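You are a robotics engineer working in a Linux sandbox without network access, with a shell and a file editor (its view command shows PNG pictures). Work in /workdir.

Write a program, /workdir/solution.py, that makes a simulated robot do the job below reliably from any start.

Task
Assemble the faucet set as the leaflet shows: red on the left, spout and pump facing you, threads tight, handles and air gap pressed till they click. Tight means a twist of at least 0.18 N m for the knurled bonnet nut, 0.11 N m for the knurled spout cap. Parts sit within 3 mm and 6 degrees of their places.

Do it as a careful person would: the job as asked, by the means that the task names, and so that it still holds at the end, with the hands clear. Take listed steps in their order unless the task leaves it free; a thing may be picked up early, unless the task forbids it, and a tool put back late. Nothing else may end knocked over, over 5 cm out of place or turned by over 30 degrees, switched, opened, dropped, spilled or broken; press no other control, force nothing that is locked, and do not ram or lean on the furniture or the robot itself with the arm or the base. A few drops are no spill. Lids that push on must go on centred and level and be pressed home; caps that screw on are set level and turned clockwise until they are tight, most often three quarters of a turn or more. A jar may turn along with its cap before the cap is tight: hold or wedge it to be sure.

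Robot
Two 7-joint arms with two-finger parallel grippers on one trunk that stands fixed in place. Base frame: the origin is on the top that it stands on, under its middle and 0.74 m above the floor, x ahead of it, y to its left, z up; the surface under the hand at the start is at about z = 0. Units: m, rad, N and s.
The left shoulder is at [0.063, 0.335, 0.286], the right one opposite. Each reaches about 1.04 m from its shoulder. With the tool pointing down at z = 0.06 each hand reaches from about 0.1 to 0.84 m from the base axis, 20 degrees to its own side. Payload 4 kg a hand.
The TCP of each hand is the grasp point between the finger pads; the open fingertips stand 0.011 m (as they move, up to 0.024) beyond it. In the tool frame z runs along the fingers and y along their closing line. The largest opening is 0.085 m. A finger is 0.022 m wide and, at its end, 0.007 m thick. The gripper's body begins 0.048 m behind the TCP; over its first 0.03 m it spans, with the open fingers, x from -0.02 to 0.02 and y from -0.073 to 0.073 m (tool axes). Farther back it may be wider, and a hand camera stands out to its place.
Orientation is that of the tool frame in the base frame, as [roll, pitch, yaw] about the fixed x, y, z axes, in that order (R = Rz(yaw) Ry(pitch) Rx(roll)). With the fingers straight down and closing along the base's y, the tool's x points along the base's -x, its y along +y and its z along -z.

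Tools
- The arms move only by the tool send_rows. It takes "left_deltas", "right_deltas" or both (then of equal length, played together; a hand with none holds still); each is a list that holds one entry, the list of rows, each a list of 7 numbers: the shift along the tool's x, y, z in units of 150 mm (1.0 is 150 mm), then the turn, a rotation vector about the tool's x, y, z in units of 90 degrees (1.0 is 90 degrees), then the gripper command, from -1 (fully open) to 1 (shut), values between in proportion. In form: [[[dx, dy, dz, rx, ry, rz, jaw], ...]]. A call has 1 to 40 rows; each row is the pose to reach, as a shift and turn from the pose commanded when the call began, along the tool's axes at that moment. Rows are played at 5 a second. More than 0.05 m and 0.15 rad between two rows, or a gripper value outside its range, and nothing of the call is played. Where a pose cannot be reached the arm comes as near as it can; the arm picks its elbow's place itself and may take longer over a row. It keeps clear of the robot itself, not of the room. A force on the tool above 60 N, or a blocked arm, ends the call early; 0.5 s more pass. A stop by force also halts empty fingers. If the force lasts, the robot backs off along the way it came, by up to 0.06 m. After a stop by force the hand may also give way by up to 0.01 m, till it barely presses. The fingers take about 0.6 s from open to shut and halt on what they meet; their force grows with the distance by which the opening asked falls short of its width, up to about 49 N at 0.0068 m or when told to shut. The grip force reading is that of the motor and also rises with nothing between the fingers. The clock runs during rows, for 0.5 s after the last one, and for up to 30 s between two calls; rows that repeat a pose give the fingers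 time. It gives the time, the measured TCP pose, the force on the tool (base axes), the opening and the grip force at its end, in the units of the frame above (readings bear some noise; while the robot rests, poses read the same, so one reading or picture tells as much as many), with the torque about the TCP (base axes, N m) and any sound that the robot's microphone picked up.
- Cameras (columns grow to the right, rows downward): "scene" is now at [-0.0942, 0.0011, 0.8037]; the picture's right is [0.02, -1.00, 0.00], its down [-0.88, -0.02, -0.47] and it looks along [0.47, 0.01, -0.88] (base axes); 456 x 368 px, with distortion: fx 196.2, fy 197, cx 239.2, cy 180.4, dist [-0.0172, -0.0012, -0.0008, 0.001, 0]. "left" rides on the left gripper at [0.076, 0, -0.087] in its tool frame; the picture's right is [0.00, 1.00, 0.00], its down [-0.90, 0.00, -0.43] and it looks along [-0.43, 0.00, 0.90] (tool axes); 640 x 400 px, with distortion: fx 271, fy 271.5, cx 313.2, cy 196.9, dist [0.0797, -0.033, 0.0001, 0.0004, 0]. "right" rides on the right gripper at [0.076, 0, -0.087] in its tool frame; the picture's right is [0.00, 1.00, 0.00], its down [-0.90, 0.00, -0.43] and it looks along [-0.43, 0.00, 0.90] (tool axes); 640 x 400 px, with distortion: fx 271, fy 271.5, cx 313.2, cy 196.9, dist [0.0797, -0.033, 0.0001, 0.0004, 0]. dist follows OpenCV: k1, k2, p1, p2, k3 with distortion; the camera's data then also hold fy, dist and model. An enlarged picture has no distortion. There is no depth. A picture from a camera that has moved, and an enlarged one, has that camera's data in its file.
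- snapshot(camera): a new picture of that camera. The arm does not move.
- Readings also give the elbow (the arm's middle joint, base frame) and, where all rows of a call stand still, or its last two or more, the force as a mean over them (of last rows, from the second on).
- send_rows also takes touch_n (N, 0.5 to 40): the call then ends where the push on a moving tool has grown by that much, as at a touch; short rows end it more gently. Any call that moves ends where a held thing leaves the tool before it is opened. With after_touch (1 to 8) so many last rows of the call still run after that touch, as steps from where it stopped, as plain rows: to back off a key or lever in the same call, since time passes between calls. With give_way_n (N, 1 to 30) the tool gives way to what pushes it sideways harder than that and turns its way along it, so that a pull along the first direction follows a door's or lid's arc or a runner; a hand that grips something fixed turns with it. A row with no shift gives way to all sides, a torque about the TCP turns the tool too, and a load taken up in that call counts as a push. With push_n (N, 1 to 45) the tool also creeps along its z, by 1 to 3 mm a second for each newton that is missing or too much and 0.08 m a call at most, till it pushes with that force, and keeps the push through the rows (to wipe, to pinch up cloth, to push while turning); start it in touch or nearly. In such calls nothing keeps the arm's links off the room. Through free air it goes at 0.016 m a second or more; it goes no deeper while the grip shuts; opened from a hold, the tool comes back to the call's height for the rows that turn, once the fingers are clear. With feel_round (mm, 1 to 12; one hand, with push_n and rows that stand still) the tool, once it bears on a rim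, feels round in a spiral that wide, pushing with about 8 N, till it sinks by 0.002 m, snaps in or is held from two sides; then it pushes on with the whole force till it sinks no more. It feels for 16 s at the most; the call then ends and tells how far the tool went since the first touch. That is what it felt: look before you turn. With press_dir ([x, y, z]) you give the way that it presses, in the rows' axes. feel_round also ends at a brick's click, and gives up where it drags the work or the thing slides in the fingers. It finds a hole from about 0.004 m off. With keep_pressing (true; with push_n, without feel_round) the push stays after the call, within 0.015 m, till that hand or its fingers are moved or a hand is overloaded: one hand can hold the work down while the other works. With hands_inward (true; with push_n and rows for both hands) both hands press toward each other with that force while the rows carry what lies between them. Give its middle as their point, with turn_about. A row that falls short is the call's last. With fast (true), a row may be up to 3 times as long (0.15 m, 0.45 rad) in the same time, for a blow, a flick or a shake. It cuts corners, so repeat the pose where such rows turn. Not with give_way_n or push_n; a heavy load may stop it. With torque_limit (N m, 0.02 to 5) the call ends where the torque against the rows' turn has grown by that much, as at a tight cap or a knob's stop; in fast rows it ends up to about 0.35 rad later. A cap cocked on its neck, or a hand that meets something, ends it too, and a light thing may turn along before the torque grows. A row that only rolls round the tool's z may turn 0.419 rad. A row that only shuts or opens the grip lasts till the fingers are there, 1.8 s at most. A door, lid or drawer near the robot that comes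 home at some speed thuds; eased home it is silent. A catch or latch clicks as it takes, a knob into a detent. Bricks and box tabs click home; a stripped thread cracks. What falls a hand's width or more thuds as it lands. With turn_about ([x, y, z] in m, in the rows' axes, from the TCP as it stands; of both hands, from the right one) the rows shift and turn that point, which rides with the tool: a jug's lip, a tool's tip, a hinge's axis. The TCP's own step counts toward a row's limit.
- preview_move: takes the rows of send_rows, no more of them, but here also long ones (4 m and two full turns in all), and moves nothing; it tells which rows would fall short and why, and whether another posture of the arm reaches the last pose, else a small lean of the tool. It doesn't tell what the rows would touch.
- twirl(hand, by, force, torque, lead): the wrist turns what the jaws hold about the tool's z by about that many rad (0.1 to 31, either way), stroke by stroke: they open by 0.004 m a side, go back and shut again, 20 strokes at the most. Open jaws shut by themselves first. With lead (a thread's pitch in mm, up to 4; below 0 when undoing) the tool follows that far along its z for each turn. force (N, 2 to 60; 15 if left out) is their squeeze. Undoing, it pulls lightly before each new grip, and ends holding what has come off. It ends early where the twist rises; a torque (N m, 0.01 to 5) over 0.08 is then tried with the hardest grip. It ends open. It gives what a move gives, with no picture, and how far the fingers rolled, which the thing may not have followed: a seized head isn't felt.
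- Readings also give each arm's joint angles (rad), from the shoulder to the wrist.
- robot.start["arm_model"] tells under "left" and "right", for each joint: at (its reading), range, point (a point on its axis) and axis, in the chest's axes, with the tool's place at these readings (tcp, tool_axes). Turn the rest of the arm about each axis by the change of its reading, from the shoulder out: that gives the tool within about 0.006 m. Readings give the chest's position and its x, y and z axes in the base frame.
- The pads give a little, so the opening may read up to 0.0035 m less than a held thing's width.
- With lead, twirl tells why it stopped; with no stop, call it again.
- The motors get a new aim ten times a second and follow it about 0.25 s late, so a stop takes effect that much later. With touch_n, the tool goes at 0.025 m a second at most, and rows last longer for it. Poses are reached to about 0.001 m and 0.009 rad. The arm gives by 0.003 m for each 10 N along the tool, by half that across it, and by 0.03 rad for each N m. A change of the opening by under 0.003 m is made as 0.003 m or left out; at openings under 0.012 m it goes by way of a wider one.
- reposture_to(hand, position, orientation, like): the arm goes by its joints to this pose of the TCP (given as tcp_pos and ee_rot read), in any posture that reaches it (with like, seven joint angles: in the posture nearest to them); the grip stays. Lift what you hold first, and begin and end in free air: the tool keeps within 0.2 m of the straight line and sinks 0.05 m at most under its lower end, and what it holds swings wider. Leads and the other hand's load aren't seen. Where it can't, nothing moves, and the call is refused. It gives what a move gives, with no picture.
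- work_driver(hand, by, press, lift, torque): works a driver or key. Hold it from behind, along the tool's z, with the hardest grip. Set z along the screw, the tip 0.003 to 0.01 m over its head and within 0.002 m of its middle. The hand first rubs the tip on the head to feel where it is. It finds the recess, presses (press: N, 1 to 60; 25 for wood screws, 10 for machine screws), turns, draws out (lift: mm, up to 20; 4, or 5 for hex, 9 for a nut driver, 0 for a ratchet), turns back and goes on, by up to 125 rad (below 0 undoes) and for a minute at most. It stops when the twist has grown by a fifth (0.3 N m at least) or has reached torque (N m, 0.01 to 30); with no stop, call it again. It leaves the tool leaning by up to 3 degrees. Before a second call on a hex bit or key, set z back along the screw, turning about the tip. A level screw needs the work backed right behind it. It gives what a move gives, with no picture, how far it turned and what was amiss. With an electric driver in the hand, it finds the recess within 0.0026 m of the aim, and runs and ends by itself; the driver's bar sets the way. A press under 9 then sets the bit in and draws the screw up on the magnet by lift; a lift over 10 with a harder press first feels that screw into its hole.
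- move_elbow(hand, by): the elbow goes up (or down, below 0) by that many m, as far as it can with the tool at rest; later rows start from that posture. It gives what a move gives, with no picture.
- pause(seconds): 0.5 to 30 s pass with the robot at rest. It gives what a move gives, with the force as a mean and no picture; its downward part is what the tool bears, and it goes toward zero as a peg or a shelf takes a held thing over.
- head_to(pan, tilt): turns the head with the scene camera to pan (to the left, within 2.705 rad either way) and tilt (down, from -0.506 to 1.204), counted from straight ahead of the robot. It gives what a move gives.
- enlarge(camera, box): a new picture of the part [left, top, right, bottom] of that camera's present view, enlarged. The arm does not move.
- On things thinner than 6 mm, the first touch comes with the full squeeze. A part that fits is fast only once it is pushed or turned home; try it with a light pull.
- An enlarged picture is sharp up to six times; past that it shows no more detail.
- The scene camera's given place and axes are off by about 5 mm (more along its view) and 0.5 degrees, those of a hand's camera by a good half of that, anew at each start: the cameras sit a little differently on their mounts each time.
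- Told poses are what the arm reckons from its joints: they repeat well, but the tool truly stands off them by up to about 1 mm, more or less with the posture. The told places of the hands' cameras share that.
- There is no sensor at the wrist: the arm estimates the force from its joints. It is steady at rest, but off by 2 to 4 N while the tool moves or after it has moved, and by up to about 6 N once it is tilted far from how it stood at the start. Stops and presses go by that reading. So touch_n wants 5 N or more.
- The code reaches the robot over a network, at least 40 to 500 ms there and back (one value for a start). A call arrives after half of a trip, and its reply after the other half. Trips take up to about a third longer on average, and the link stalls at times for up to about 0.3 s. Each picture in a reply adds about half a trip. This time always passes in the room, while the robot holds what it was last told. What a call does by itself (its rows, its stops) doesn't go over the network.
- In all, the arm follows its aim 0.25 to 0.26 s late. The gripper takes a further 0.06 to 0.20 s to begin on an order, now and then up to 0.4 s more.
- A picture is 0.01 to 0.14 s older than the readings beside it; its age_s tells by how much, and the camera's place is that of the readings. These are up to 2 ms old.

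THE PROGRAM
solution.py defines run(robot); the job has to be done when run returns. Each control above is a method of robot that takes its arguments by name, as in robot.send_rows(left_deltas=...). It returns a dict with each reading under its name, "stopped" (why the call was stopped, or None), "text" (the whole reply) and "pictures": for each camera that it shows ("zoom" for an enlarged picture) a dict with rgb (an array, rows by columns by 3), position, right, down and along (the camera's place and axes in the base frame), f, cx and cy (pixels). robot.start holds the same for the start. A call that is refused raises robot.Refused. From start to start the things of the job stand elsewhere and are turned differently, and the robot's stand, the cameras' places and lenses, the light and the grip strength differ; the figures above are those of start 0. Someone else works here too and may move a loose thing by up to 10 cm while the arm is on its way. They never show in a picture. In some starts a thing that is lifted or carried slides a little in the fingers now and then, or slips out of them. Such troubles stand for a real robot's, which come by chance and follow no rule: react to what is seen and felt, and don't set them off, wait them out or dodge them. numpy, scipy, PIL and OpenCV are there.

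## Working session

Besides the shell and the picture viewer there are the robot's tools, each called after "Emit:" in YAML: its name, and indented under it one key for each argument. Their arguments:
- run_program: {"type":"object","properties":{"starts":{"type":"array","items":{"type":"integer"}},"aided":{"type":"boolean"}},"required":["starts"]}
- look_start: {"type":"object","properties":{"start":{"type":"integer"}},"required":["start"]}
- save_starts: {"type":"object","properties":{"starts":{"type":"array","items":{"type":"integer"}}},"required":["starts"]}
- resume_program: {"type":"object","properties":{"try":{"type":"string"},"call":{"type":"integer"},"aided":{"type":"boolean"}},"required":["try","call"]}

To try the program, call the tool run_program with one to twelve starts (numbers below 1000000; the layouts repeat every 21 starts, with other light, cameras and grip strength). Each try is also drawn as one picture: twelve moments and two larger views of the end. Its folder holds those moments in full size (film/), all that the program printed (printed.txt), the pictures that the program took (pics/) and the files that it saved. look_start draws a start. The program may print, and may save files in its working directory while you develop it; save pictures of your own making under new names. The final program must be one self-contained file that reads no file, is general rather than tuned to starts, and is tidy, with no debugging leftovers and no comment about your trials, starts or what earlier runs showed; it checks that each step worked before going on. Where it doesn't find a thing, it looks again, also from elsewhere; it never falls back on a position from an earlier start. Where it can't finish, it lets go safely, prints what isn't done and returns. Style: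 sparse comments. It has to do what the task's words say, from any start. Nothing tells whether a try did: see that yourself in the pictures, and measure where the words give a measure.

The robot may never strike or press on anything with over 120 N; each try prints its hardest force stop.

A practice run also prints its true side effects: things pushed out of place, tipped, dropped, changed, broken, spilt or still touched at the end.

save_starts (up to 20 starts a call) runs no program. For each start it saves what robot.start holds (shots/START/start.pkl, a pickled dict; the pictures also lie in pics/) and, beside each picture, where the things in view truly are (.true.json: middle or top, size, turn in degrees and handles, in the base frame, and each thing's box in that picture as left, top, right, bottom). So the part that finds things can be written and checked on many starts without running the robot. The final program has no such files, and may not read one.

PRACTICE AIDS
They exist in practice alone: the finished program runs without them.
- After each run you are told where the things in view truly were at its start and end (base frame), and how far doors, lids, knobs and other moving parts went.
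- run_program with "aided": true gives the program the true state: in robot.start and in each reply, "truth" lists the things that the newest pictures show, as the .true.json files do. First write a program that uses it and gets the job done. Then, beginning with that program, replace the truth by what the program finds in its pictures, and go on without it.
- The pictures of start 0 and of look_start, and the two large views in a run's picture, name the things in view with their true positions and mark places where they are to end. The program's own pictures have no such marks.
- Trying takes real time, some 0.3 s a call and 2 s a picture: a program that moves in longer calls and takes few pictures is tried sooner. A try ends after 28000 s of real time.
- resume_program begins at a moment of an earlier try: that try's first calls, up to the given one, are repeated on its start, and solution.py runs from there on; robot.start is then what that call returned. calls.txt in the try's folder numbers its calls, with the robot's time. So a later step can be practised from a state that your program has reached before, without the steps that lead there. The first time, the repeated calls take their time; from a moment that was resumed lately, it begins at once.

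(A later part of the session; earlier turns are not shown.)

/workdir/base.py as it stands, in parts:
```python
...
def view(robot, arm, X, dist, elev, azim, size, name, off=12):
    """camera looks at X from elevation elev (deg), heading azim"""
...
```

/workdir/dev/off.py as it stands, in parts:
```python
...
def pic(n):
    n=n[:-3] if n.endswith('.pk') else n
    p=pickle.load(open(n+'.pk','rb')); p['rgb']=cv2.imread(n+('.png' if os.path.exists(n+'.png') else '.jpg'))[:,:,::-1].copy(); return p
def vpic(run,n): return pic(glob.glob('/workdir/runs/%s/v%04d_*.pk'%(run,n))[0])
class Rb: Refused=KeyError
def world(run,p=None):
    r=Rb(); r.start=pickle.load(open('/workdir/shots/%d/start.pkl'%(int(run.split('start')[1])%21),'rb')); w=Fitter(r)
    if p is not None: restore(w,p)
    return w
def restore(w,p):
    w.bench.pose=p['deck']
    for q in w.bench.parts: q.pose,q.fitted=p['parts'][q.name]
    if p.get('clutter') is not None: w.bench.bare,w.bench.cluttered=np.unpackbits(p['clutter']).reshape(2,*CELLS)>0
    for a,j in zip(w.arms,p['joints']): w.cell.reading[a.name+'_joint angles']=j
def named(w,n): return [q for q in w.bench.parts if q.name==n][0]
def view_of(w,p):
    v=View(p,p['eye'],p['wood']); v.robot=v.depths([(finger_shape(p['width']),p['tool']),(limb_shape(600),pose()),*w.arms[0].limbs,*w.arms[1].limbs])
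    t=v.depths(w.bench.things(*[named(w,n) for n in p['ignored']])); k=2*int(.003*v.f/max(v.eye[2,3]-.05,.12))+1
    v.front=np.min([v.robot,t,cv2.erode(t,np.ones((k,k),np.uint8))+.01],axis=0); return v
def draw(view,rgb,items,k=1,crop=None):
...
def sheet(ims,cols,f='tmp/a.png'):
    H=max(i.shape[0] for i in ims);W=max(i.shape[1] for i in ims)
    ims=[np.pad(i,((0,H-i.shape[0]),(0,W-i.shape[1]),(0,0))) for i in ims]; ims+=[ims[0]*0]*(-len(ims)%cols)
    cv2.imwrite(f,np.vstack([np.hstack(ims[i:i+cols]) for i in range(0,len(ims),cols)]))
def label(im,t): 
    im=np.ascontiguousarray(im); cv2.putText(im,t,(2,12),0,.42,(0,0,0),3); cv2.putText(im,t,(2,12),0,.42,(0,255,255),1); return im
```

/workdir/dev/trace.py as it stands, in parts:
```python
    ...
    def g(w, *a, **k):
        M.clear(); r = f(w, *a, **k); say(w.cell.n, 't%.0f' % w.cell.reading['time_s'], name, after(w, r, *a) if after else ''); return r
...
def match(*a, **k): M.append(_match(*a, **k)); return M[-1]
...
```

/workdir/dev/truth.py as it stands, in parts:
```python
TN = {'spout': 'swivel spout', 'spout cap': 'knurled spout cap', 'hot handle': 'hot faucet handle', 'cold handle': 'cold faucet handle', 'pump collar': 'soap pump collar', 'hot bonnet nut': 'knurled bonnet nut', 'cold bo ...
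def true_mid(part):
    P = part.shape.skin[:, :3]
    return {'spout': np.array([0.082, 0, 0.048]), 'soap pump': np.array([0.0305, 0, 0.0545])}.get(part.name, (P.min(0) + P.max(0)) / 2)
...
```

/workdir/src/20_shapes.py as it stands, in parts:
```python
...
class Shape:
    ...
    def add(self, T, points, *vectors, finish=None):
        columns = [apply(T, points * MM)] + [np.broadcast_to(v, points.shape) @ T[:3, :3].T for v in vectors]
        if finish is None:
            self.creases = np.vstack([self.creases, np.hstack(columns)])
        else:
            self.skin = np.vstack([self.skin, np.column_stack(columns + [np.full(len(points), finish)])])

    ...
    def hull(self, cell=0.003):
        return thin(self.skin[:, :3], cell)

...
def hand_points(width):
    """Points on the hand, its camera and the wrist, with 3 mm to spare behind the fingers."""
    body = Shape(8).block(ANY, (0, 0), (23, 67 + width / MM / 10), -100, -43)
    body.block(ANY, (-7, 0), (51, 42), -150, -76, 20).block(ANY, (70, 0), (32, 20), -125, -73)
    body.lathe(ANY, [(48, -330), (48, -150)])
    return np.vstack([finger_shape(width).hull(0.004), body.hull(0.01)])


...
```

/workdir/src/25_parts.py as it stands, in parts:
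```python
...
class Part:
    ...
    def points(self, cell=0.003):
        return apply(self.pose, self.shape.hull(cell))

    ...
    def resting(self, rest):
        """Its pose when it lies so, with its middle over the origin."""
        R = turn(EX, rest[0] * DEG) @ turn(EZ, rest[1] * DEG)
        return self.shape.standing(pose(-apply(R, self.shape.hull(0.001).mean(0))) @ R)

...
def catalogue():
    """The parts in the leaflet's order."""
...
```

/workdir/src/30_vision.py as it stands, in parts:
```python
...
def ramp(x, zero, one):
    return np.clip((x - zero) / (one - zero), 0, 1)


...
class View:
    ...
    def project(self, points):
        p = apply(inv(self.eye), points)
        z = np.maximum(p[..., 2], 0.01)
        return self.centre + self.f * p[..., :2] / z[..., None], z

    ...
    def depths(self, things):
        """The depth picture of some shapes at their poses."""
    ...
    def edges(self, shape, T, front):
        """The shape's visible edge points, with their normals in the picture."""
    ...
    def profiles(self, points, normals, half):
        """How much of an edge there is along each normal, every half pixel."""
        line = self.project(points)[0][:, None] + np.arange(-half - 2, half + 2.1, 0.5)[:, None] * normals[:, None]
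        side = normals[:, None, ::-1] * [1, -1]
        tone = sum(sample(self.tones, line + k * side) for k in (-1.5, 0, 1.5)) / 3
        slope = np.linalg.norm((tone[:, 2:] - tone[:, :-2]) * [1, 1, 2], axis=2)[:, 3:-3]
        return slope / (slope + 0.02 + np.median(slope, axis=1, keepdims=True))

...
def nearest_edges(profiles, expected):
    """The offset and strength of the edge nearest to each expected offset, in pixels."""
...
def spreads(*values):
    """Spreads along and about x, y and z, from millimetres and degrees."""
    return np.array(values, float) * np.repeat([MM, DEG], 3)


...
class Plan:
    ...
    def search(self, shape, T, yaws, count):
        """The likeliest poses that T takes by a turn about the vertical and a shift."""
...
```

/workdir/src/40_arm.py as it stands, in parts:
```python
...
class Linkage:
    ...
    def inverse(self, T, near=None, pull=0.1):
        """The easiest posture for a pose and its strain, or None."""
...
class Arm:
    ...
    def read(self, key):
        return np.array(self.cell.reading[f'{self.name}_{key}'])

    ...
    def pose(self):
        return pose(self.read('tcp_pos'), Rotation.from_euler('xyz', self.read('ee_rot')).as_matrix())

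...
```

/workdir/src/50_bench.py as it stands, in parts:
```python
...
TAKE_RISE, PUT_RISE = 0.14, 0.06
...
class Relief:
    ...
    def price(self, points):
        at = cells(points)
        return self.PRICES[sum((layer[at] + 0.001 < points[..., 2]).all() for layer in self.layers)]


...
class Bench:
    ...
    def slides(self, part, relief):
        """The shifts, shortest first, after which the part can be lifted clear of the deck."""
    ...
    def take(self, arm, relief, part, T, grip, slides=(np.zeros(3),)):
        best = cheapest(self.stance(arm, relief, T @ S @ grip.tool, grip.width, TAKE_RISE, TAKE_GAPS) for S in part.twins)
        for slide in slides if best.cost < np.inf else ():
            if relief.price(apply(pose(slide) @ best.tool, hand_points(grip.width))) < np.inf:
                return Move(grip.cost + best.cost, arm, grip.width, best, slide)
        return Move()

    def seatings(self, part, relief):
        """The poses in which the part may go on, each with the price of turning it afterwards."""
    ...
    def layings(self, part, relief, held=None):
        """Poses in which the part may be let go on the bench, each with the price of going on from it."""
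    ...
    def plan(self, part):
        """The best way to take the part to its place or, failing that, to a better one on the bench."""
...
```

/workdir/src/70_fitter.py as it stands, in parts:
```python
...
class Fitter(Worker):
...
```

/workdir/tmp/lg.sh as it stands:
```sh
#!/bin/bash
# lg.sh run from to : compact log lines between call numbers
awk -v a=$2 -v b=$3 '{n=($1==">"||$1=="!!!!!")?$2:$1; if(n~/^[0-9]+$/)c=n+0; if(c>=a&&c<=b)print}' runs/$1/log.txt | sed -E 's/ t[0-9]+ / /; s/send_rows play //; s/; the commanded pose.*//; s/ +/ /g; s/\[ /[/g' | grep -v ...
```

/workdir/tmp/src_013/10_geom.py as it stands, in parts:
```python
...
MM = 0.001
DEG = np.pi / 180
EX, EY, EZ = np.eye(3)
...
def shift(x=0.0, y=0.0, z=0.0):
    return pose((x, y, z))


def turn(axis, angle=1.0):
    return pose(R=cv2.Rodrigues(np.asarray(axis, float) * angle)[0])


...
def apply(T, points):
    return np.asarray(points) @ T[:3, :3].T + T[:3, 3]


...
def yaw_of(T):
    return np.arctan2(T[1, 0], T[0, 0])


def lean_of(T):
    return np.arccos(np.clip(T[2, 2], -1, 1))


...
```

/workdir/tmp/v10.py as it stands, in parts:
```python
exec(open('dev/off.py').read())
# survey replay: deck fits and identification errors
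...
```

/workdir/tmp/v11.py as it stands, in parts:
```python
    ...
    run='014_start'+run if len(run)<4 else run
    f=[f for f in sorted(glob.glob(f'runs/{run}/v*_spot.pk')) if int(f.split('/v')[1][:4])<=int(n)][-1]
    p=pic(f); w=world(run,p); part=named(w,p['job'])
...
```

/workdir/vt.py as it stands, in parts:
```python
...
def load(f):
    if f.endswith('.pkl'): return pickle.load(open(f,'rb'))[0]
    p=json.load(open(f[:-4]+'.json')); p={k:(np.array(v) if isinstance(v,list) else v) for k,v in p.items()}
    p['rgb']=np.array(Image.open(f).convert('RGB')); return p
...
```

```bash
cd /workdir && cat > tmp/l2.py <<'E'
import glob,re,collections
c=collections.defaultdict(collections.Counter)
for f in glob.glob('runs/01[34]_*/log.txt'):
    job=None; seen=set()
    for l in open(f):
        if l.startswith('====='): job=re.sub(r'^(hot|cold) ','',l[6:].split(' real')[0])
        m=re.search(r'(confirm|seek) .*lean (\d+)/(\d+)',l)
        if m and (job,m[3]) not in seen: seen.add((job,m[3])); c[job][int(m[3])]+=1
for j in c: print(j,sorted(c[j].items()))
E
python3 tmp/l2.py; F='feel went|reach_in|touch$|reposture'; tmp/lg.sh 014_start43 141 275 "$F" 135 | head -32
```

```text
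cartridge [(0, 24), (46, 1), (82, 9)]
deck plate [(0, 23), (180, 1)]
bonnet nut [(0, 22), (90, 5), (103, 2), (180, 5)]
spout [(3, 20), (4, 1), (7, 1), (14, 1), (16, 4), (21, 1), (90, 2)]
spout cap [(0, 19), (88, 1), (90, 3), (180, 4)]
handle [(0, 15), (1, 1), (2, 1), (90, 2), (92, 3), (106, 1)]
air gap cap [(0, 12), (90, 2), (180, 3)]
pump collar [(0, 11), (69, 1), (90, 2), (180, 1)]
air gap cover [(0, 11), (90, 3), (180, 2)]
soap pump [(0, 2), (90, 8)]
141 seek cold cartridge [216.2 -151.4 9.8] err[-1.2 1.3 0.3] lean 82/82
===== cold cartridge real 331
 > 143 send_rows acall2 play left hand out of reach, approached as far as the arm can: row 23 (row 23: the arm would meet the robot's b
146 confirm True like 0.89 0.97 1.00 #0 err[-0.7 0.4 0.2] lean 82/82
152 confirm True like 0.91 0.95 1.00 #0 err[-1. 0.9 0.2] lean 82/82
156 confirm True like 0.92 0.97 1.00 #0 err[-1. 0.5 0.2] lean 82/82
156 approach left w20 open 34 tilt 8 cost 5.0 0.0 seats False at [207.8 -151.6 27.7] slide [0. 0. 0.]
162 load w19.6 moved [0.2 0.2 0.6] [-0. -0.3 -0.1] like 0.98 0.99 0.96 #0 err[-1.7 0.8 -0.1] lean 82/82
167 load w19.6 moved [0. 0. -0.] [0. 0. 0.] like 0.98 0.99 0.96 #0 err[-0.7 0.7 -0.5] lean 82/82
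170 lay_down 
175 confirm True like 0.90 0.95 1.00 #0 err[-0.7 1. 0.2] lean 82/82
180 confirm True like 0.90 0.96 1.00 #0 err[-0.7 0.7 0.2] lean 82/82
184 confirm True like 0.92 0.96 1.00 #0 err[-1.1 0.7 0.2] lean 82/82
184 approach left w20 open 34 tilt 8 cost 5.8 0.1 seats False at [348. 499.5 27.7] slide [0. 0. 0.]
190 load w19.6 moved [0. 0.4 0.5] [-0. -0.4 -0. ] like 0.98 1.00 0.96 #0 err[-0.7 0.7 -0.5] lean 83/82
193 load w19.6 moved [-0. 0. -0.] [0. 0. 0.] like 0.93 0.98 0.96 #0 err[-1.1 0.8 0.2] lean 82/81
196 lay_down 
200 confirm True like 0.89 0.95 1.00 #0 err[-0.6 0.8 0.2] lean 82/82
205 confirm True like 0.89 0.95 1.00 #0 err[-0.4 1.3 0.2] lean 82/82
209 confirm True like 0.90 0.96 1.00 #0 err[-0.7 1.2 0.2] lean 82/82
209 approach left w20 open 34 tilt 8 cost 5.8 0.1 seats False at [348.6 500.2 27.7] slide [0. 0. 0.]
215 load w19.6 moved [-0.3 0.4 0.4] [-0. -0.3 0.1] like 0.98 1.00 0.96 #0 err[-0.5 1. -0.5] lean 82/82
218 load w19.6 moved [-0. 0. -0.] [0. 0. 0.] like 0.98 1.00 0.96 #0 err[-0.9 0.3 -0.1] lean 82/82
221 lay_down 
226 confirm True like 0.90 0.95 1.00 #0 err[-0.3 0.9 0.2] lean 82/82
231 confirm True like 0.91 0.96 1.00 #0 err[-0.2 0.8 0.2] lean 82/82
235 confirm True like 0.92 0.96 1.00 #0 err[-0.7 1. 0.2] lean 82/82
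235 approach left w20 open 34 tilt 8 cost 5.8 0.1 seats False at [348.5 499.9 27.6] slide [0. 0. 0.]
241 load w19.6 moved [-0.2 0.3 0.4] [-0. -0.3 -0.1] like 0.98 1.00 0.96 #0 err[-1. 1.1 -0. ] lean 83/82
244 load w19.6 moved [-0. 0. -0.] [0. 0. 0.] like 0.98 0.99 0.96 #0 err[-0.7 0.9 -0.3] lean 82/82
247 lay_down 
251 confirm True like 0.89 0.96 1.00 #0 err[-1.2 0.4 0.2] lean 82/82
```

```bash
cd /workdir && cat > tmp/p3.py <<'E'
exec(open('dev/off.py').read())
run,n=sys.argv[1],int(sys.argv[2])
f=[f for f in sorted(glob.glob(f'runs/{run}/v*_spot.pk')) if int(f.split('/v')[1][:4])<=int(n)][-1]
p=pic(f); w=world(run,p); part=named(w,p['job']); b=w.bench
relief=b.relief(part); slides=b.slides(part,relief)
print(lean_of(part.pose)/DEG, part.points()[:,2].min())
grips=[g for g in part.grips if any(b.take(a,relief,part,part.pose,g,slides).cost<np.inf for a in b.arms)]
print([(round(g.width/MM),round(np.arccos(-g.tool[2,2])/DEG),g.seats,round(g.cost,1)) for g in grips])
puts=b.puts(part,relief,[g for g in part.grips if g.seats],b.seatings(part,relief),part.entry*MM+PUT_RISE)
print([(round(c,1),a.name,round(g.width/MM),round(np.arccos(-g.tool[2,2])/DEG),round(g.cost,1),round(b.take(a,relief,part,part.pose,g,slides).cost,1)) for c,a,g in puts])
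t=time.time(); m=b.plan(part); print(m.cost,m.seats,m.width,time.time()-t)
E
python3 tmp/p3.py 014_start43 206
```

```text
82.11523079571027 2.771838039381143e-05
[(20, 90, False, np.float64(3.7)), (20, 90, False, np.float64(3.7))]
[(np.float64(0.0), 'left', 14, 0, np.float64(0.0), inf), (np.float64(0.0), 'right', 14, 0, np.float64(0.0), inf), (np.float64(0.0), 'left', 14, 15, np.float64(0.1), inf), (np.float64(0.0), 'left', 14, 15, np.float64(0.1), inf), (np.float64(0.0), 'right', 14, 15, np.float64(0.1), inf), (np.float64(0.0), 'right', 14, 15, np.float64(0.1), inf), (np.float64(0.0), 'left', 9, 0, np.float64(0.5), inf), (np.float64(0.0), 'right', 9, 0, np.float64(0.5), inf), (np.float64(0.2), 'left', 14, 30, np.float64(0.4), inf), (np.float64(0.2), 'left', 14, 30, np.float64(0.4), inf), (np.float64(0.2), 'right', 14, 30, np.float64(0.4), inf), (np.float64(0.2), 'right', 14, 30, np.float64(0.4), inf), (np.float64(0.0), 'left', 9, 15, np.float64(0.6), inf), (np.float64(0.0), 'left', 9, 15, np.float64(0.6), inf), (np.float64(0.0), 'right', 9, 15, np.float64(0.6), inf), (np.float64(0.0), 'right', 9, 15, np.float64(0.6), inf), (np.float64(0.2), 'left', 9, 30, np.float64(0.9), inf), (np.float64(0.2), 'left', 9, 30, np.float64(0.9), inf), (np.float64(0.2), 'right', 9, 30, np.float64(0.9), inf), (np.float64(0.2), 'right', 9, 30, np.float64(0.9), inf), (np.float64(0.4), 'left', 9, 45, np.float64(1.4), inf), (np.float64(0.4), 'left', 9, 45, np.float64(1.4), inf), (np.float64(0.4), 'right', 9, 45, np.float64(1.4), inf), (np.float64(0.4), 'right', 9, 45, np.float64(1.4), inf)]
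5.75232347245508 False 0.02 12.573643207550049
```

```bash
cd /workdir && grep -h "approach" runs/014_*/log.txt | awk '{print $5,$9,$14}' | sort | uniq -c | sort -k2,2 -k3,3n | awk '{printf "%s:%s/%s/%s  ", $1,$2,$3,$4}'; echo; F='feel went|reach_in|touch$|reposture|confirm|sight_place'; tmp/lg.sh 014_start54 72 165 "$F" 135 | head -30
```

```text
78:play/of/as  1:w0/0/False  1:w0/1/False  1:w0/12/False  11:w0/15/False  1:w0/16/False  1:w0/18/False  1:w0/19/False  1:w0/29/False  9:w0/30/False  6:w0/45/False  14:w14/0/True  7:w14/15/True  3:w14/30/True  1:w14/53/True  1:w14/67/True  1:w18/1/True  1:w18/3/False  12:w18/3/True  1:w18/8/True  1:w18/12/False  4:w19/0/False  23:w20/8/False  1:w20/53/False  1:w26/15/False  3:w26/15/True  2:w26/45/True  1:w26/60/True  4:w35/0/True  3:w35/15/True  1:w35/30/True  1:w35/45/True  4:w35/45/False  1:w35/47/True  1:w35/60/True  11:w36/0/True  1:w36/10/True  3:w36/15/False  4:w36/15/True  1:w36/21/False  1:w36/30/True  2:w36/45/False  3:w36/45/True  6:w36/47/True  1:w36/60/False  1:w36/61/True  1:w38/3/True  1:w38/30/True  2:w38/45/True  21:w40/0/True  2:w40/15/False  16:w40/15/True  1:w40/21/False  1:w40/30/False  2:w40/30/True  1:w40/45/True  4:w40/45/False  1:w40/46/False  1:w40/58/True  1:w40/60/True  3:w40/61/True  9:w43/0/True  1:w43/12/True  2:w43/15/True  1:w43/21/False  3:w43/30/True  1:w43/47/True  1:w43/59/True  1:w43/60/False  1:w43/61/True  6:w49/0/True  1:w49/15/False  2:w49/15/True  1:w49/60/True  7:w56/0/True  8:w56/15/True  17:w58/0/True  4:w58/1/True  1:w58/15/True  1:w7/23/False  1:w9/37/True  2:w9/39/True  1:w9/45/True  2:w9/53/True  
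72 seek hot cartridge [409.6 411.5 9.8] err[0.2 -0.6 0.3] lean 82/82
===== hot cartridge real 235
80 approach left w0 open 0 tilt 15 cost 11.3 6.0 seats False at [496.6 425.8 29.3] slide [-30. 0. 0.]
97 approach left w0 open 0 tilt 15 cost 7.8 6.4 seats False at [403. 382.3 32.1] slide [0. 51. 0.]
109 approach left w0 open 0 tilt 15 cost -5.4 0.3 seats False at [477.8 458.5 34. ] slide [-90. 0. 0.]
133 approach left w0 open 0 tilt 16 cost -3.0 0.3 seats False at [419.6 434.7 38.4] slide [-55.4 23. 0. ]
149 approach left w20 open 34 tilt 8 cost 5.0 0.3 seats False at [333.6 470.2 27.7] slide [0. 0. 0.]
155 load w19.5 moved [0.1 -1.4 0.5] [0.1 0.9 0. ] like 0.91 0.98 0.81 #0 err[-2. -0.7 -0.4] lean 83/82
 > 157 send_rows acall2 play stopped in row 35 (left hand): the held thing left the tool
!!!!! 157 hot cartridge it slipped out of the fingers
162 seek hot cartridge [106.5 -175.3 9.9] err[-1.9 0.1 0.3] lean 82/82
===== hot cartridge real 516
 > 164 send_rows acall2 play left hand out of reach, approached as far as the arm can: row 22 (row 22: the arm would meet the robot's b
 > 165 send_rows acall2 play left hand out of reach, approached as far as the arm can: row 2 (row 2: the arm would meet the robot's bod
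```

```bash
cd /workdir && cat >> tmp/p3.py <<'E'
L=sorted(b.layings(part,relief),key=lambda o:o[0]); seen=[]
for c,T in L:
    k=(round(c,1),tuple(np.round(T[:3,3]/MM)),tuple(np.round(T[:3,2],1)))
    if k not in seen: seen.append(k)
for k in seen[:12]: print(k[0],np.array(k[1]),np.array(k[2]))
print(part.pose[:3,3]/MM,part.pose[:3,2])
for c,a,g in puts:
    for S in part.twins:
        T=part.pose@S@g.tool
        if round(g.width/MM)==9 and abs(T[2,1])<.15 and T[2,2]<-.7: print(a.name,round(np.arccos(-T[2,2])/DEG),T[:3,0],relief.price(apply(T,hand_points(.016))),a.links.inverse(T)[1])
E
python3 tmp/p3.py 014_start43 206 | tail -n +5
```

```text
0.0 [ 151. -107.    0.] [0. 0. 1.]
0.0 [ 659. -445.    0.] [0. 0. 1.]
0.0 [ 43. 187.   0.] [0. 0. 1.]
0.1 [337. 511.   0.] [0. 0. 1.]
1.1 [ 18. 187.  10.] [ 1.  -0.   0.1]
1.1 [ 68. 187.  10.] [-1.   0.   0.1]
1.5 [ 26. 204.  10.] [ 0.7 -0.7  0.1]
1.8 [ 151. -132.   10.] [0.  1.  0.1]
2.1 [168. -90.  10.] [-0.7 -0.7  0.1]
2.1 [ 134. -124.   10.] [0.7 0.7 0.1]
2.3 [ 676. -462.   10.] [-0.7  0.7  0.1]
2.4 [ 684. -445.   10.] [-1.   0.   0.1]
[355.19 494.35   9.83] [-0.71  0.69  0.14]
left 37 [-0.57  0.56 -0.6 ] inf 0.06529975701986085
left 37 [ 0.57 -0.56  0.6 ] inf 0.1527589270154126
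right 37 [-0.57  0.56 -0.6 ] inf inf
right 37 [ 0.57 -0.56  0.6 ] inf inf
```

```bash
cd /workdir && cp -r src tmp/src_014 && cat > tmp/v12.py <<'E'
exec(open('dev/off.py').read())
# rest discrimination on confirm views
def stats(view,shape,T,play=.3):
    front=view.depths([(shape,T)]); points,normals=view.edges(shape,T,front)
    if len(points)<10: return 0,0,0
    offsets,strength=nearest_edges(view.profiles(points,normals,8),np.zeros(len(points)))
    slack=.8+play*MM*view.f/view.project(points)[1]
    h=ramp(strength,.2,.45)*ramp(np.abs(offsets),1.6*slack,.8*slack)
    return h.mean(),len(points),(h*strength).mean()
out=[]; k=int(sys.argv[1]); seen={}
for f in sorted(glob.glob('runs/01[34]_*/v*_confirm.pk'))[:]:
    p=pickle.load(open(f,'rb')); run=f.split('/')[1]
    if p['job'] in('spout','soap pump','deck plate') or not p['truth'] or int(run[-2:])%2!=k: continue
    T=p['parts'][p['job']][0]; l=[t for t in p['truth'] if t['name']==TN.get(p['job'],p['job'])]
    l=[t for t in l if np.linalg.norm(T[:3,3]-t['centre'])<.05]
    if not l: continue
    t=l[0]; key=(run,p['job'],t['tilt']); seen[key]=seen.get(key,0)+1
    if seen[key]>(4 if t['tilt']>5 else 2 if 'cap' in p['job'] or 'cover' in p['job'] or 'hot b' in p['job'] else 1): continue
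    p=pic(f); w=world(run,p); v=view_of(w,p); part=named(w,p['job']); m=part.middle; e=v.eye[:3,3]; t0=time.time(); res=[]
    rests=part.rests+([(69,0)] if 'collar' in part.name else [])
    for rest in rests:
        R=part.resting(rest); h=apply(R,part.shape.hull().mean(0))[2]; c=e+(m-e)*(e[2]-h)/(e[2]-m[2])
        for yaw in (np.arange(0,360,30) if 10<rest[0]<170 else [0,30,60] if part.order else [0]):
            S=shift(*c[:2])@turn(EZ,yaw*DEG+(yaw_of(part.pose@turn(EY,-np.pi/2))+np.pi/2 if 10<rest[0]<170 else 0))@R
            s=match(v,part.shape,[(S,spreads(4,4,.3,.3,.3,10))])
            res.append((rest[0],*stats(v,part.shape,s.pose),s.colour,s.share,np.linalg.norm(apply(s.pose,true_mid(part))-t['centre'])/MM,yaw,s.pose))
    out.append((f,p['job'],t,res,time.time()-t0))
pickle.dump(out,open('tmp/d%d.pk'%k,'wb')); print(len(out),np.mean([o[4] for o in out]))
E
export OMP_NUM_THREADS=1; (timeout 560 python3 tmp/v12.py 0 & timeout 560 python3 tmp/v12.py 1; wait) 2>&1 | tail
```

```text
bash: line 195:  6286 Killed                     timeout 560 python3 tmp/v12.py 1
```

```bash
cd /workdir && python3 - <<'E'
s=open('dev/off.py').read()
a=s.index('def world('); b=s.index('def restore(')
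s=s[:a]+'''_W={}
def world(run,p=None):
    k=int(run.split('start')[1])%21
    if 'cat' not in _W:
        _W['cat']=catalogue(); import copy
        globals()['catalogue']=lambda: [copy.copy(q) for q in _W['cat']]
        for n in ('valve_shape','deck_shape','jig_shape'): globals()[n]=functools.cache(globals()[n])
    if _W.get('k')!=k: _W['k']=k; _W['s']=pickle.load(open('/workdir/shots/%d/start.pkl'%k,'rb'))
    r=Rb(); r.start=_W['s']; w=Fitter(r)
    for q in w.bench.parts: q.refuted=[]
    if p is not None: restore(w,p)
    return w
'''+s[b:]
open('dev/off.py','w').write(s)
E
cat > tmp/t1.py <<'E'
exec(open('dev/off.py').read())
import cProfile,pstats
p=vpic('014_start47',226); w=world('014_start47',p); v=view_of(w,p); part=named(w,p['job'])
def f():
    for i in range(10): match(v,part.shape,[(part.pose,spreads(4,4,.3,.3,.3,10))])
cProfile.run('f()','tmp/prof'); pstats.Stats('tmp/prof').sort_stats('tottime').print_stats(10)
E
OMP_NUM_THREADS=1 python3 tmp/t1.py | tail -18 | cut -c1-150; free -g | head -2
```

```text
         81767 function calls (81765 primitive calls) in 0.404 seconds

   Ordered by: internal time
   List reduced from 244 to 10 due to restriction <10>

   ncalls  tottime  percall  cumtime  percall filename:lineno(function)
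       20    0.062    0.003    0.146    0.007 /workdir/src/30_vision.py:132(consensus)
     2801    0.052    0.000    0.052    0.000 {method 'reduce' of 'numpy.ufunc' objects}
       50    0.022    0.000    0.094    0.002 /workdir/src/30_vision.py:109(profiles)
      150    0.022    0.000    0.022    0.000 {remap}
      120    0.019    0.000    0.019    0.000 {built-in method scipy.ndimage._nd_image.min_or_max_filter1d}
      210    0.017    0.000    0.019    0.000 /workdir/src/30_vision.py:147(nearest_edges)
      200    0.017    0.000    0.040    0.000 /workdir/src/30_vision.py:113(<genexpr>)
       50    0.016    0.000    0.052    0.001 /workdir/src/30_vision.py:89(edges)
      250    0.012    0.000    0.012    0.000 {method 'partition' of 'numpy.ndarray' objects}


               total        used        free      shared  buff/cache   available
Mem:               3           0           3           0           0           3
```

```bash
cd /workdir && export OMP_NUM_THREADS=1; (timeout 500 python3 tmp/v12.py 0 & timeout 500 python3 tmp/v12.py 1; wait) 2>&1 | tail
cat > tmp/v12r.py <<'E'
import pickle,numpy as np
D=pickle.load(open('tmp/d0.pk','rb'))+pickle.load(open('tmp/d1.pk','rb'))
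cl=lambda t: 0 if t<30 else 2 if t>150 else 1
ramp=lambda x,a,b: np.clip((x-a)/(b-a),0,1)
M={'mean':lambda r:r[1],'mean*col':lambda r:r[1]*ramp(r[4],-.5,.5),'count.3':lambda r:(r[1]-.3)*r[2]*ramp(r[4],-.5,.5),'count.45':lambda r:(r[1]-.45)*r[2]*ramp(r[4],-.5,.5),'sq':lambda r:(r[1]-.35)*r[2]**.5*ramp(r[4],-.5,.5),'str':lambda r:(r[3]-.2)*r[2]**.5*ramp(r[4],-.5,.5),'strm':lambda r:r[3]*ramp(r[4],-.5,.5)}
for n,m in M.items():
    bad=[];close=0
    for f,job,t,res,_ in D:
        b=max(res,key=m); o=max([m(r) for r in res if cl(r[0])!=cl(t['tilt'])])
        if cl(b[0])!=cl(t['tilt']) or b[6]>7: bad.append('%s:%s %s %d>%d e%.0f'%(f[14:16],f.split('/v')[1][:4],job.split()[-1] if 'spout' not in job else 'scap',t['tilt'],b[0],b[6]))
        elif o>.9*m(b): close+=1
    print(n,len(bad),close,len(D),bad if n in('mean*col','sq','str') else '')
E
python3 tmp/v12r.py
```

```text
169 0.7440010584317721
214 0.810663619888163
mean 25 25 383 
mean*col 25 24 383 ['30:0290 scap 180>90 e10', '46:0105 cartridge 46>82 e18', '46:0109 cartridge 46>82 e16', '46:0120 cartridge 82>105 e9', '46:0231 nut 180>0 e3', '46:0235 nut 180>0 e3', '46:0618 handle 2>0 e116', '46:0651 handle 1>0 e117', '48:0423 scap 90>90 e53', '48:0625 handle 106>180 e4', '48:0846 cover 180>0 e3', '47:0230 nut 180>0 e1', '47:0876 cap 180>0 e3', '47:0902 cap 180>180 e8', '53:0181 nut 180>0 e1', '53:0235 nut 103>90 e8', '53:0238 nut 103>90 e8', '53:0242 nut 103>90 e8', '53:0608 scap 0>0 e7', '53:0968 handle 90>180 e31', '55:0629 nut 180>0 e1', '55:0633 nut 180>0 e1', '61:0878 collar 90>90 e11', '61:0898 collar 90>90 e16', '61:1372 cover 180>0 e3']
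count.3 29 7 383 
count.45 28 5 383 
sq 27 11 383 ['30:0290 scap 180>90 e10', '42:0189 nut 103>180 e14', '42:0195 nut 103>180 e13', '42:0199 nut 103>180 e13', '46:0105 cartridge 46>82 e16', '46:0109 cartridge 46>82 e16', '46:0120 cartridge 82>105 e9', '46:0231 nut 180>0 e3', '46:0235 nut 180>0 e3', '46:0618 handle 2>0 e116', '46:0651 handle 1>0 e117', '48:0423 scap 90>90 e53', '48:0625 handle 106>0 e8', '48:0846 cover 180>0 e3', '47:0902 cap 180>180 e8', '53:0181 nut 180>0 e1', '53:0235 nut 103>90 e8', '53:0238 nut 103>90 e8', '53:0242 nut 103>90 e8', '53:0608 scap 0>0 e7', '53:0968 handle 90>180 e31', '55:0629 nut 180>0 e1', '55:0633 nut 180>0 e1', '61:0878 collar 90>90 e11', '61:0898 collar 90>90 e16', '61:1372 cover 180>0 e3', '61:1376 cover 180>0 e4']
str 19 13 383 ['30:0290 scap 180>90 e10', '46:0105 cartridge 46>82 e18', '46:0109 cartridge 46>82 e16', '46:0120 cartridge 82>82 e9', '46:0618 handle 2>0 e116', '46:0651 handle 1>0 e117', '48:0423 scap 90>90 e53', '48:0625 handle 106>90 e8', '48:0846 cover 180>0 e3', '39:0349 scap 0>180 e5', '47:0902 cap 180>180 e8', '53:0235 nut 103>90 e8', '53:0238 nut 103>90 e8', '53:0242 nut 103>90 e8', '53:0608 scap 0>0 e7', '53:0968 handle 90>0 e32', '61:0878 collar 90>90 e16', '61:0898 collar 90>90 e24', '61:1372 cover 180>0 e3']
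strm 22 23 383 
```

```bash
cd /workdir && cat > tmp/v12d.py <<'E'
exec(open('dev/off.py').read())
D=pickle.load(open('tmp/d0.pk','rb'))+pickle.load(open('tmp/d1.pk','rb'))
ims=[]
for a in sys.argv[1:]:
    s,n=a.split(':'); f,job,t,res,_=[d for d in D if d[0][14:16]==s and int(d[0].split('/v')[1][:4])==int(n)][0]
    p=pic(f); w=world(f.split('/')[1],p); v=view_of(w,p); part=named(w,job)
    m=lambda r:(r[3]-.2)*r[2]**.5*ramp(r[4],-.5,.5)
    b=max([r for r in res if abs(r[0]-t['tilt'])<30],key=m); o=max([r for r in res if abs(r[0]-t['tilt'])>=30],key=m)
    for r in (b,o): ims.append(label(draw(v,p['rgb'],[(part.shape,r[-1])],2,370),'%s %d e%.2f n%d s%.2f c%.2f m%.1f'%(a,r[0],r[1],r[2],r[3],r[4],m(r))))
sheet(ims,4)
E
python3 tmp/v12d.py 46:231 53:181 48:846 61:1372 30:290 39:349
```

```text
(no output)
```

View /workdir/tmp/a.png

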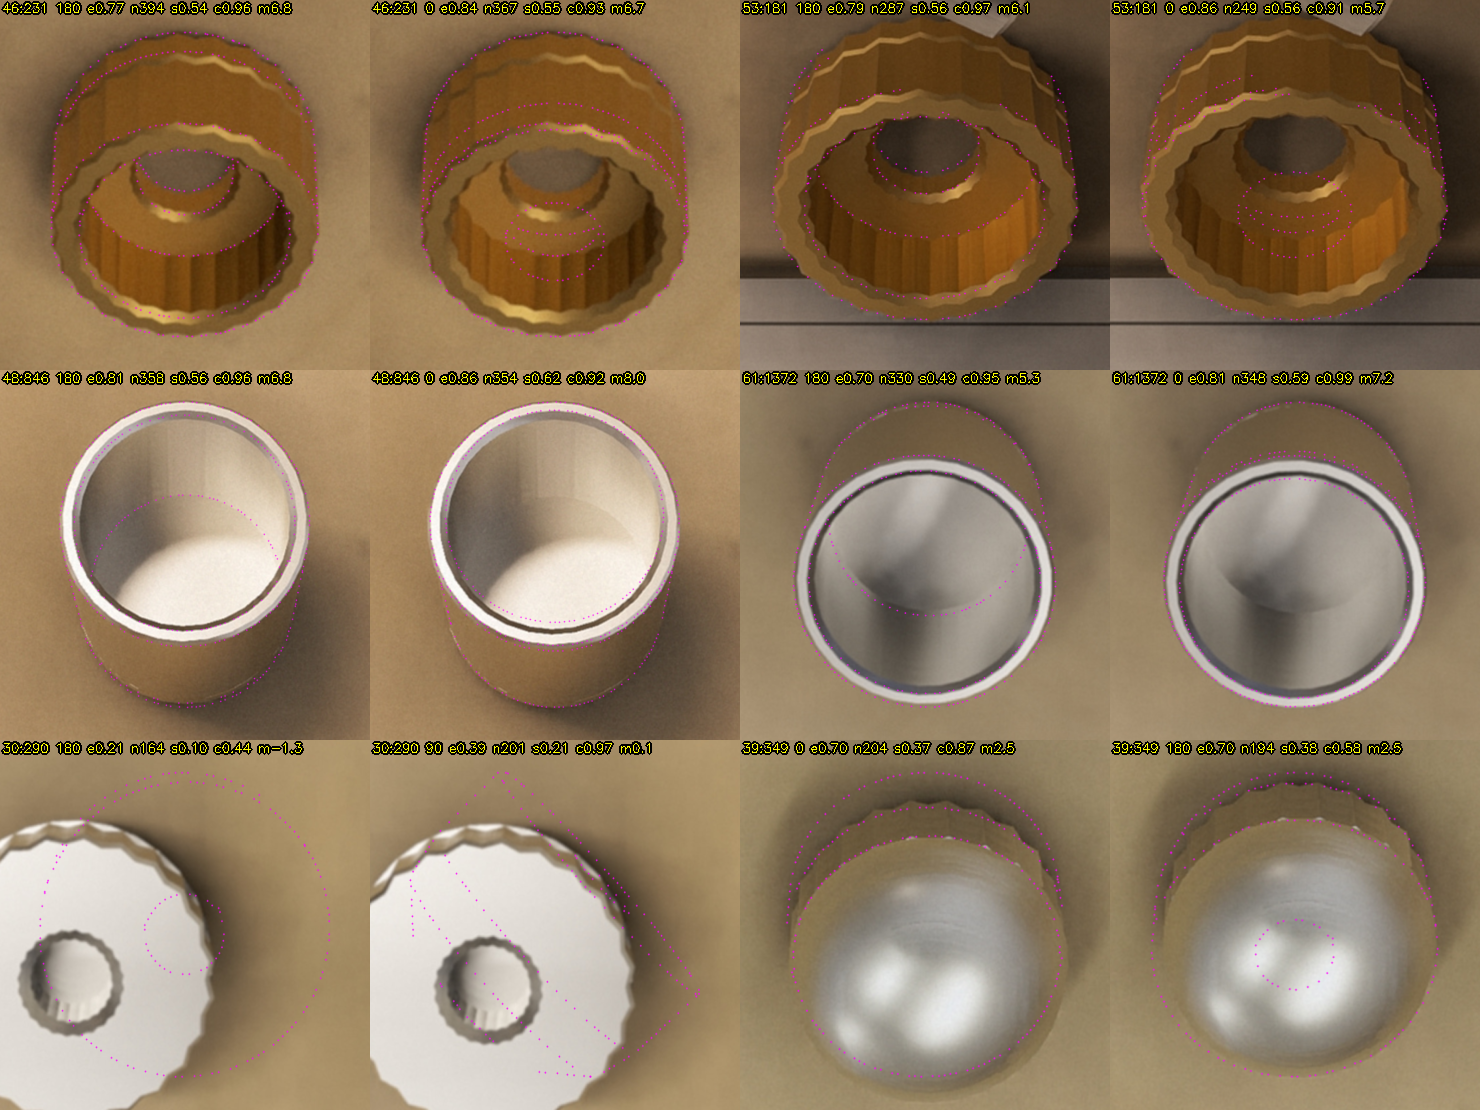

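```bash
cd /workdir && cat > tmp/v12e.py <<'E'
exec(open('dev/off.py').read())
D=pickle.load(open('tmp/d0.pk','rb'))+pickle.load(open('tmp/d1.pk','rb'))
ims=[]; name=sys.argv[1]; lo,hi,n=map(int,sys.argv[2:5])
L=[d for d in D if name in d[1] and lo<=d[2]['tilt']<=hi and max(r[1] for r in d[3])>.6]
for f,job,t,res,_ in L[::max(len(L)//n,1)][:n]:
    p=pic(f); w=world(f.split('/')[1],p); v=view_of(w,p); part=named(w,job)
    r=max([r for r in res if abs(r[0]-t['tilt'])<30],key=lambda r:r[1])
    T=min([r[-1],part.pose],key=lambda T:abs(lean_of(T)/DEG-t['tilt'])+np.linalg.norm(apply(T,true_mid(part))-t['centre'])/MM)
    s=match(v,part.shape,[(T,spreads(3,3,.3,.3,.3,5))])
    ims.append(label(draw(v,p['rgb'],[(part.shape,s.pose)],2,370),'%s:%s e%.2f %s'%(f[14:16],f.split('/v')[1][:4],s.edge,(apply(s.pose,true_mid(part))-t['centre'])/MM)))
sheet(ims,4)
E
python3 tmp/v12e.py 'spout cap' 0 180 12
```

```text
(no output)
```

View /workdir/tmp/a.png

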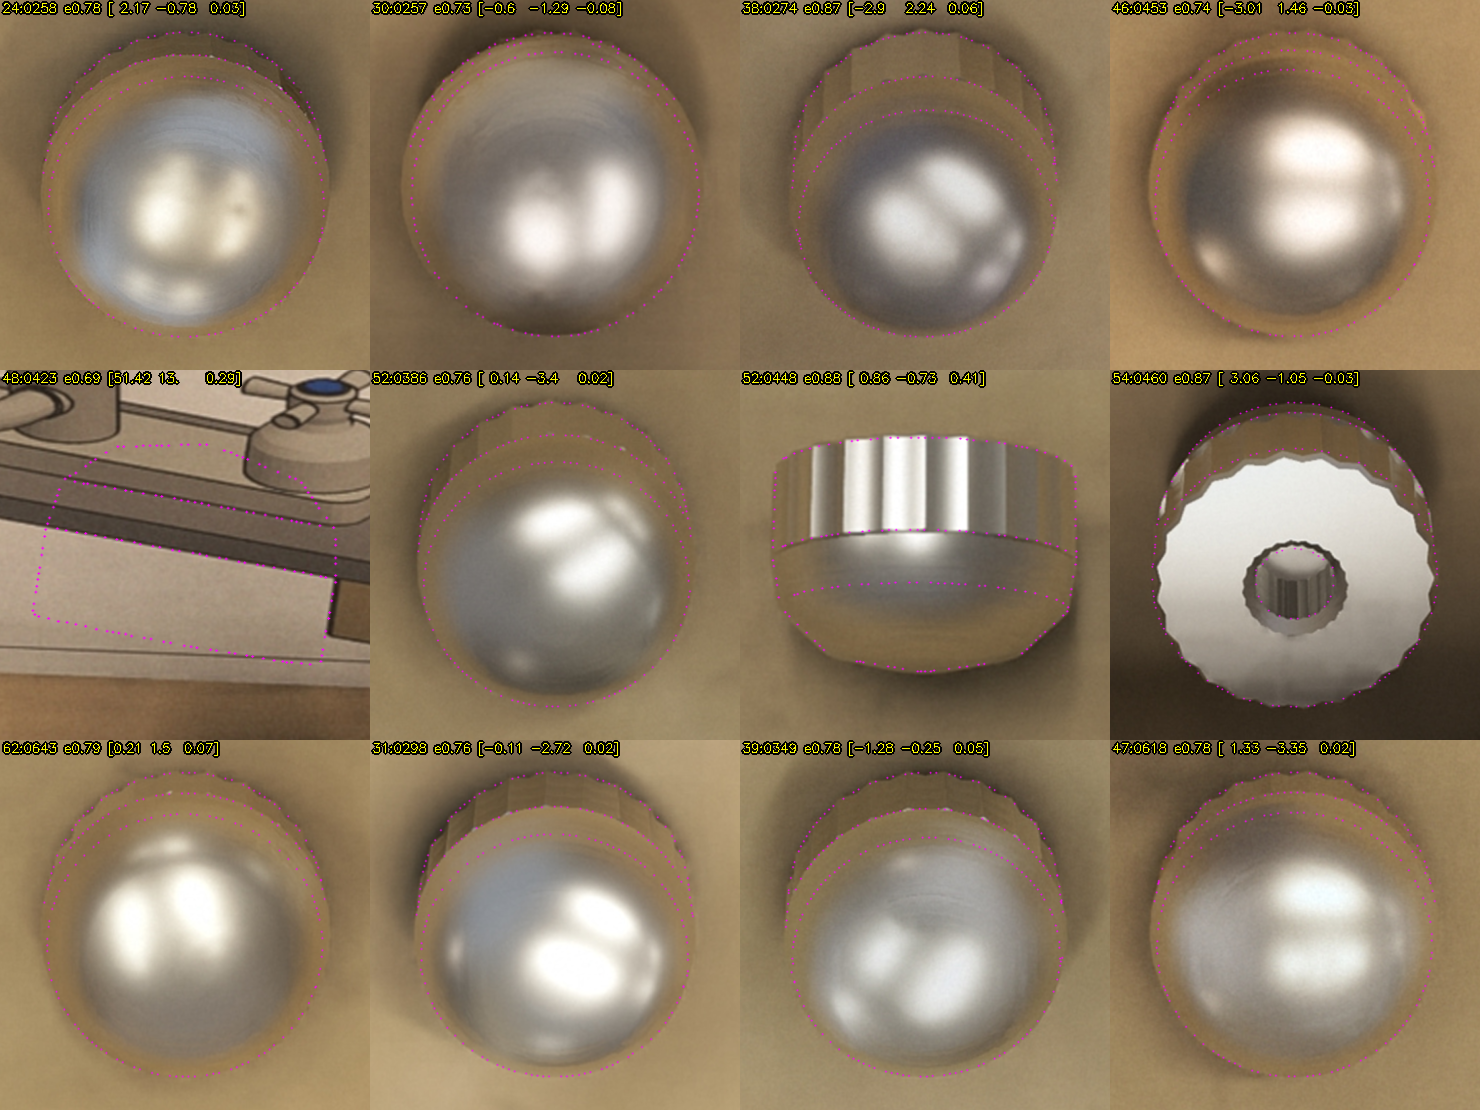

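```bash
cd /workdir && cat > tmp/v12f.py <<'E'
exec(open('dev/off.py').read())
D=pickle.load(open('tmp/d0.pk','rb'))+pickle.load(open('tmp/d1.pk','rb'))
ims=[]
for name,lo,hi,n in [('nut',170,180,2),('nut',85,95,1),('air gap cap',170,180,2),('air gap cap',85,95,1),('collar',170,180,1),('collar',60,95,1),('cover',170,180,1),('cover',85,95,1),('handle',85,95,2)]:
  L=[d for d in D if name in d[1] and lo<=d[2]['tilt']<=hi and max(r[1] for r in d[3])>.6]
  for f,job,t,res,_ in L[::max(len(L)//n,1)][:n]:
    p=pic(f); w=world(f.split('/')[1],p); v=view_of(w,p); part=named(w,job)
    r=max([r for r in res if abs(r[0]-t['tilt'])<30],key=lambda r:r[3])
    s=match(v,part.shape,[(r[-1],spreads(1.5,1.5,.3,.3,.3,5))])
    ims.append(label(draw(v,p['rgb'],[(part.shape,s.pose)],2,370),'%s:%s e%.2f %s'%(f[14:16],f.split('/v')[1][:4],s.edge,(apply(s.pose,true_mid(part))-t['centre'])/MM)))
sheet(ims,4)
E
python3 tmp/v12f.py
```

```text
(no output)
```

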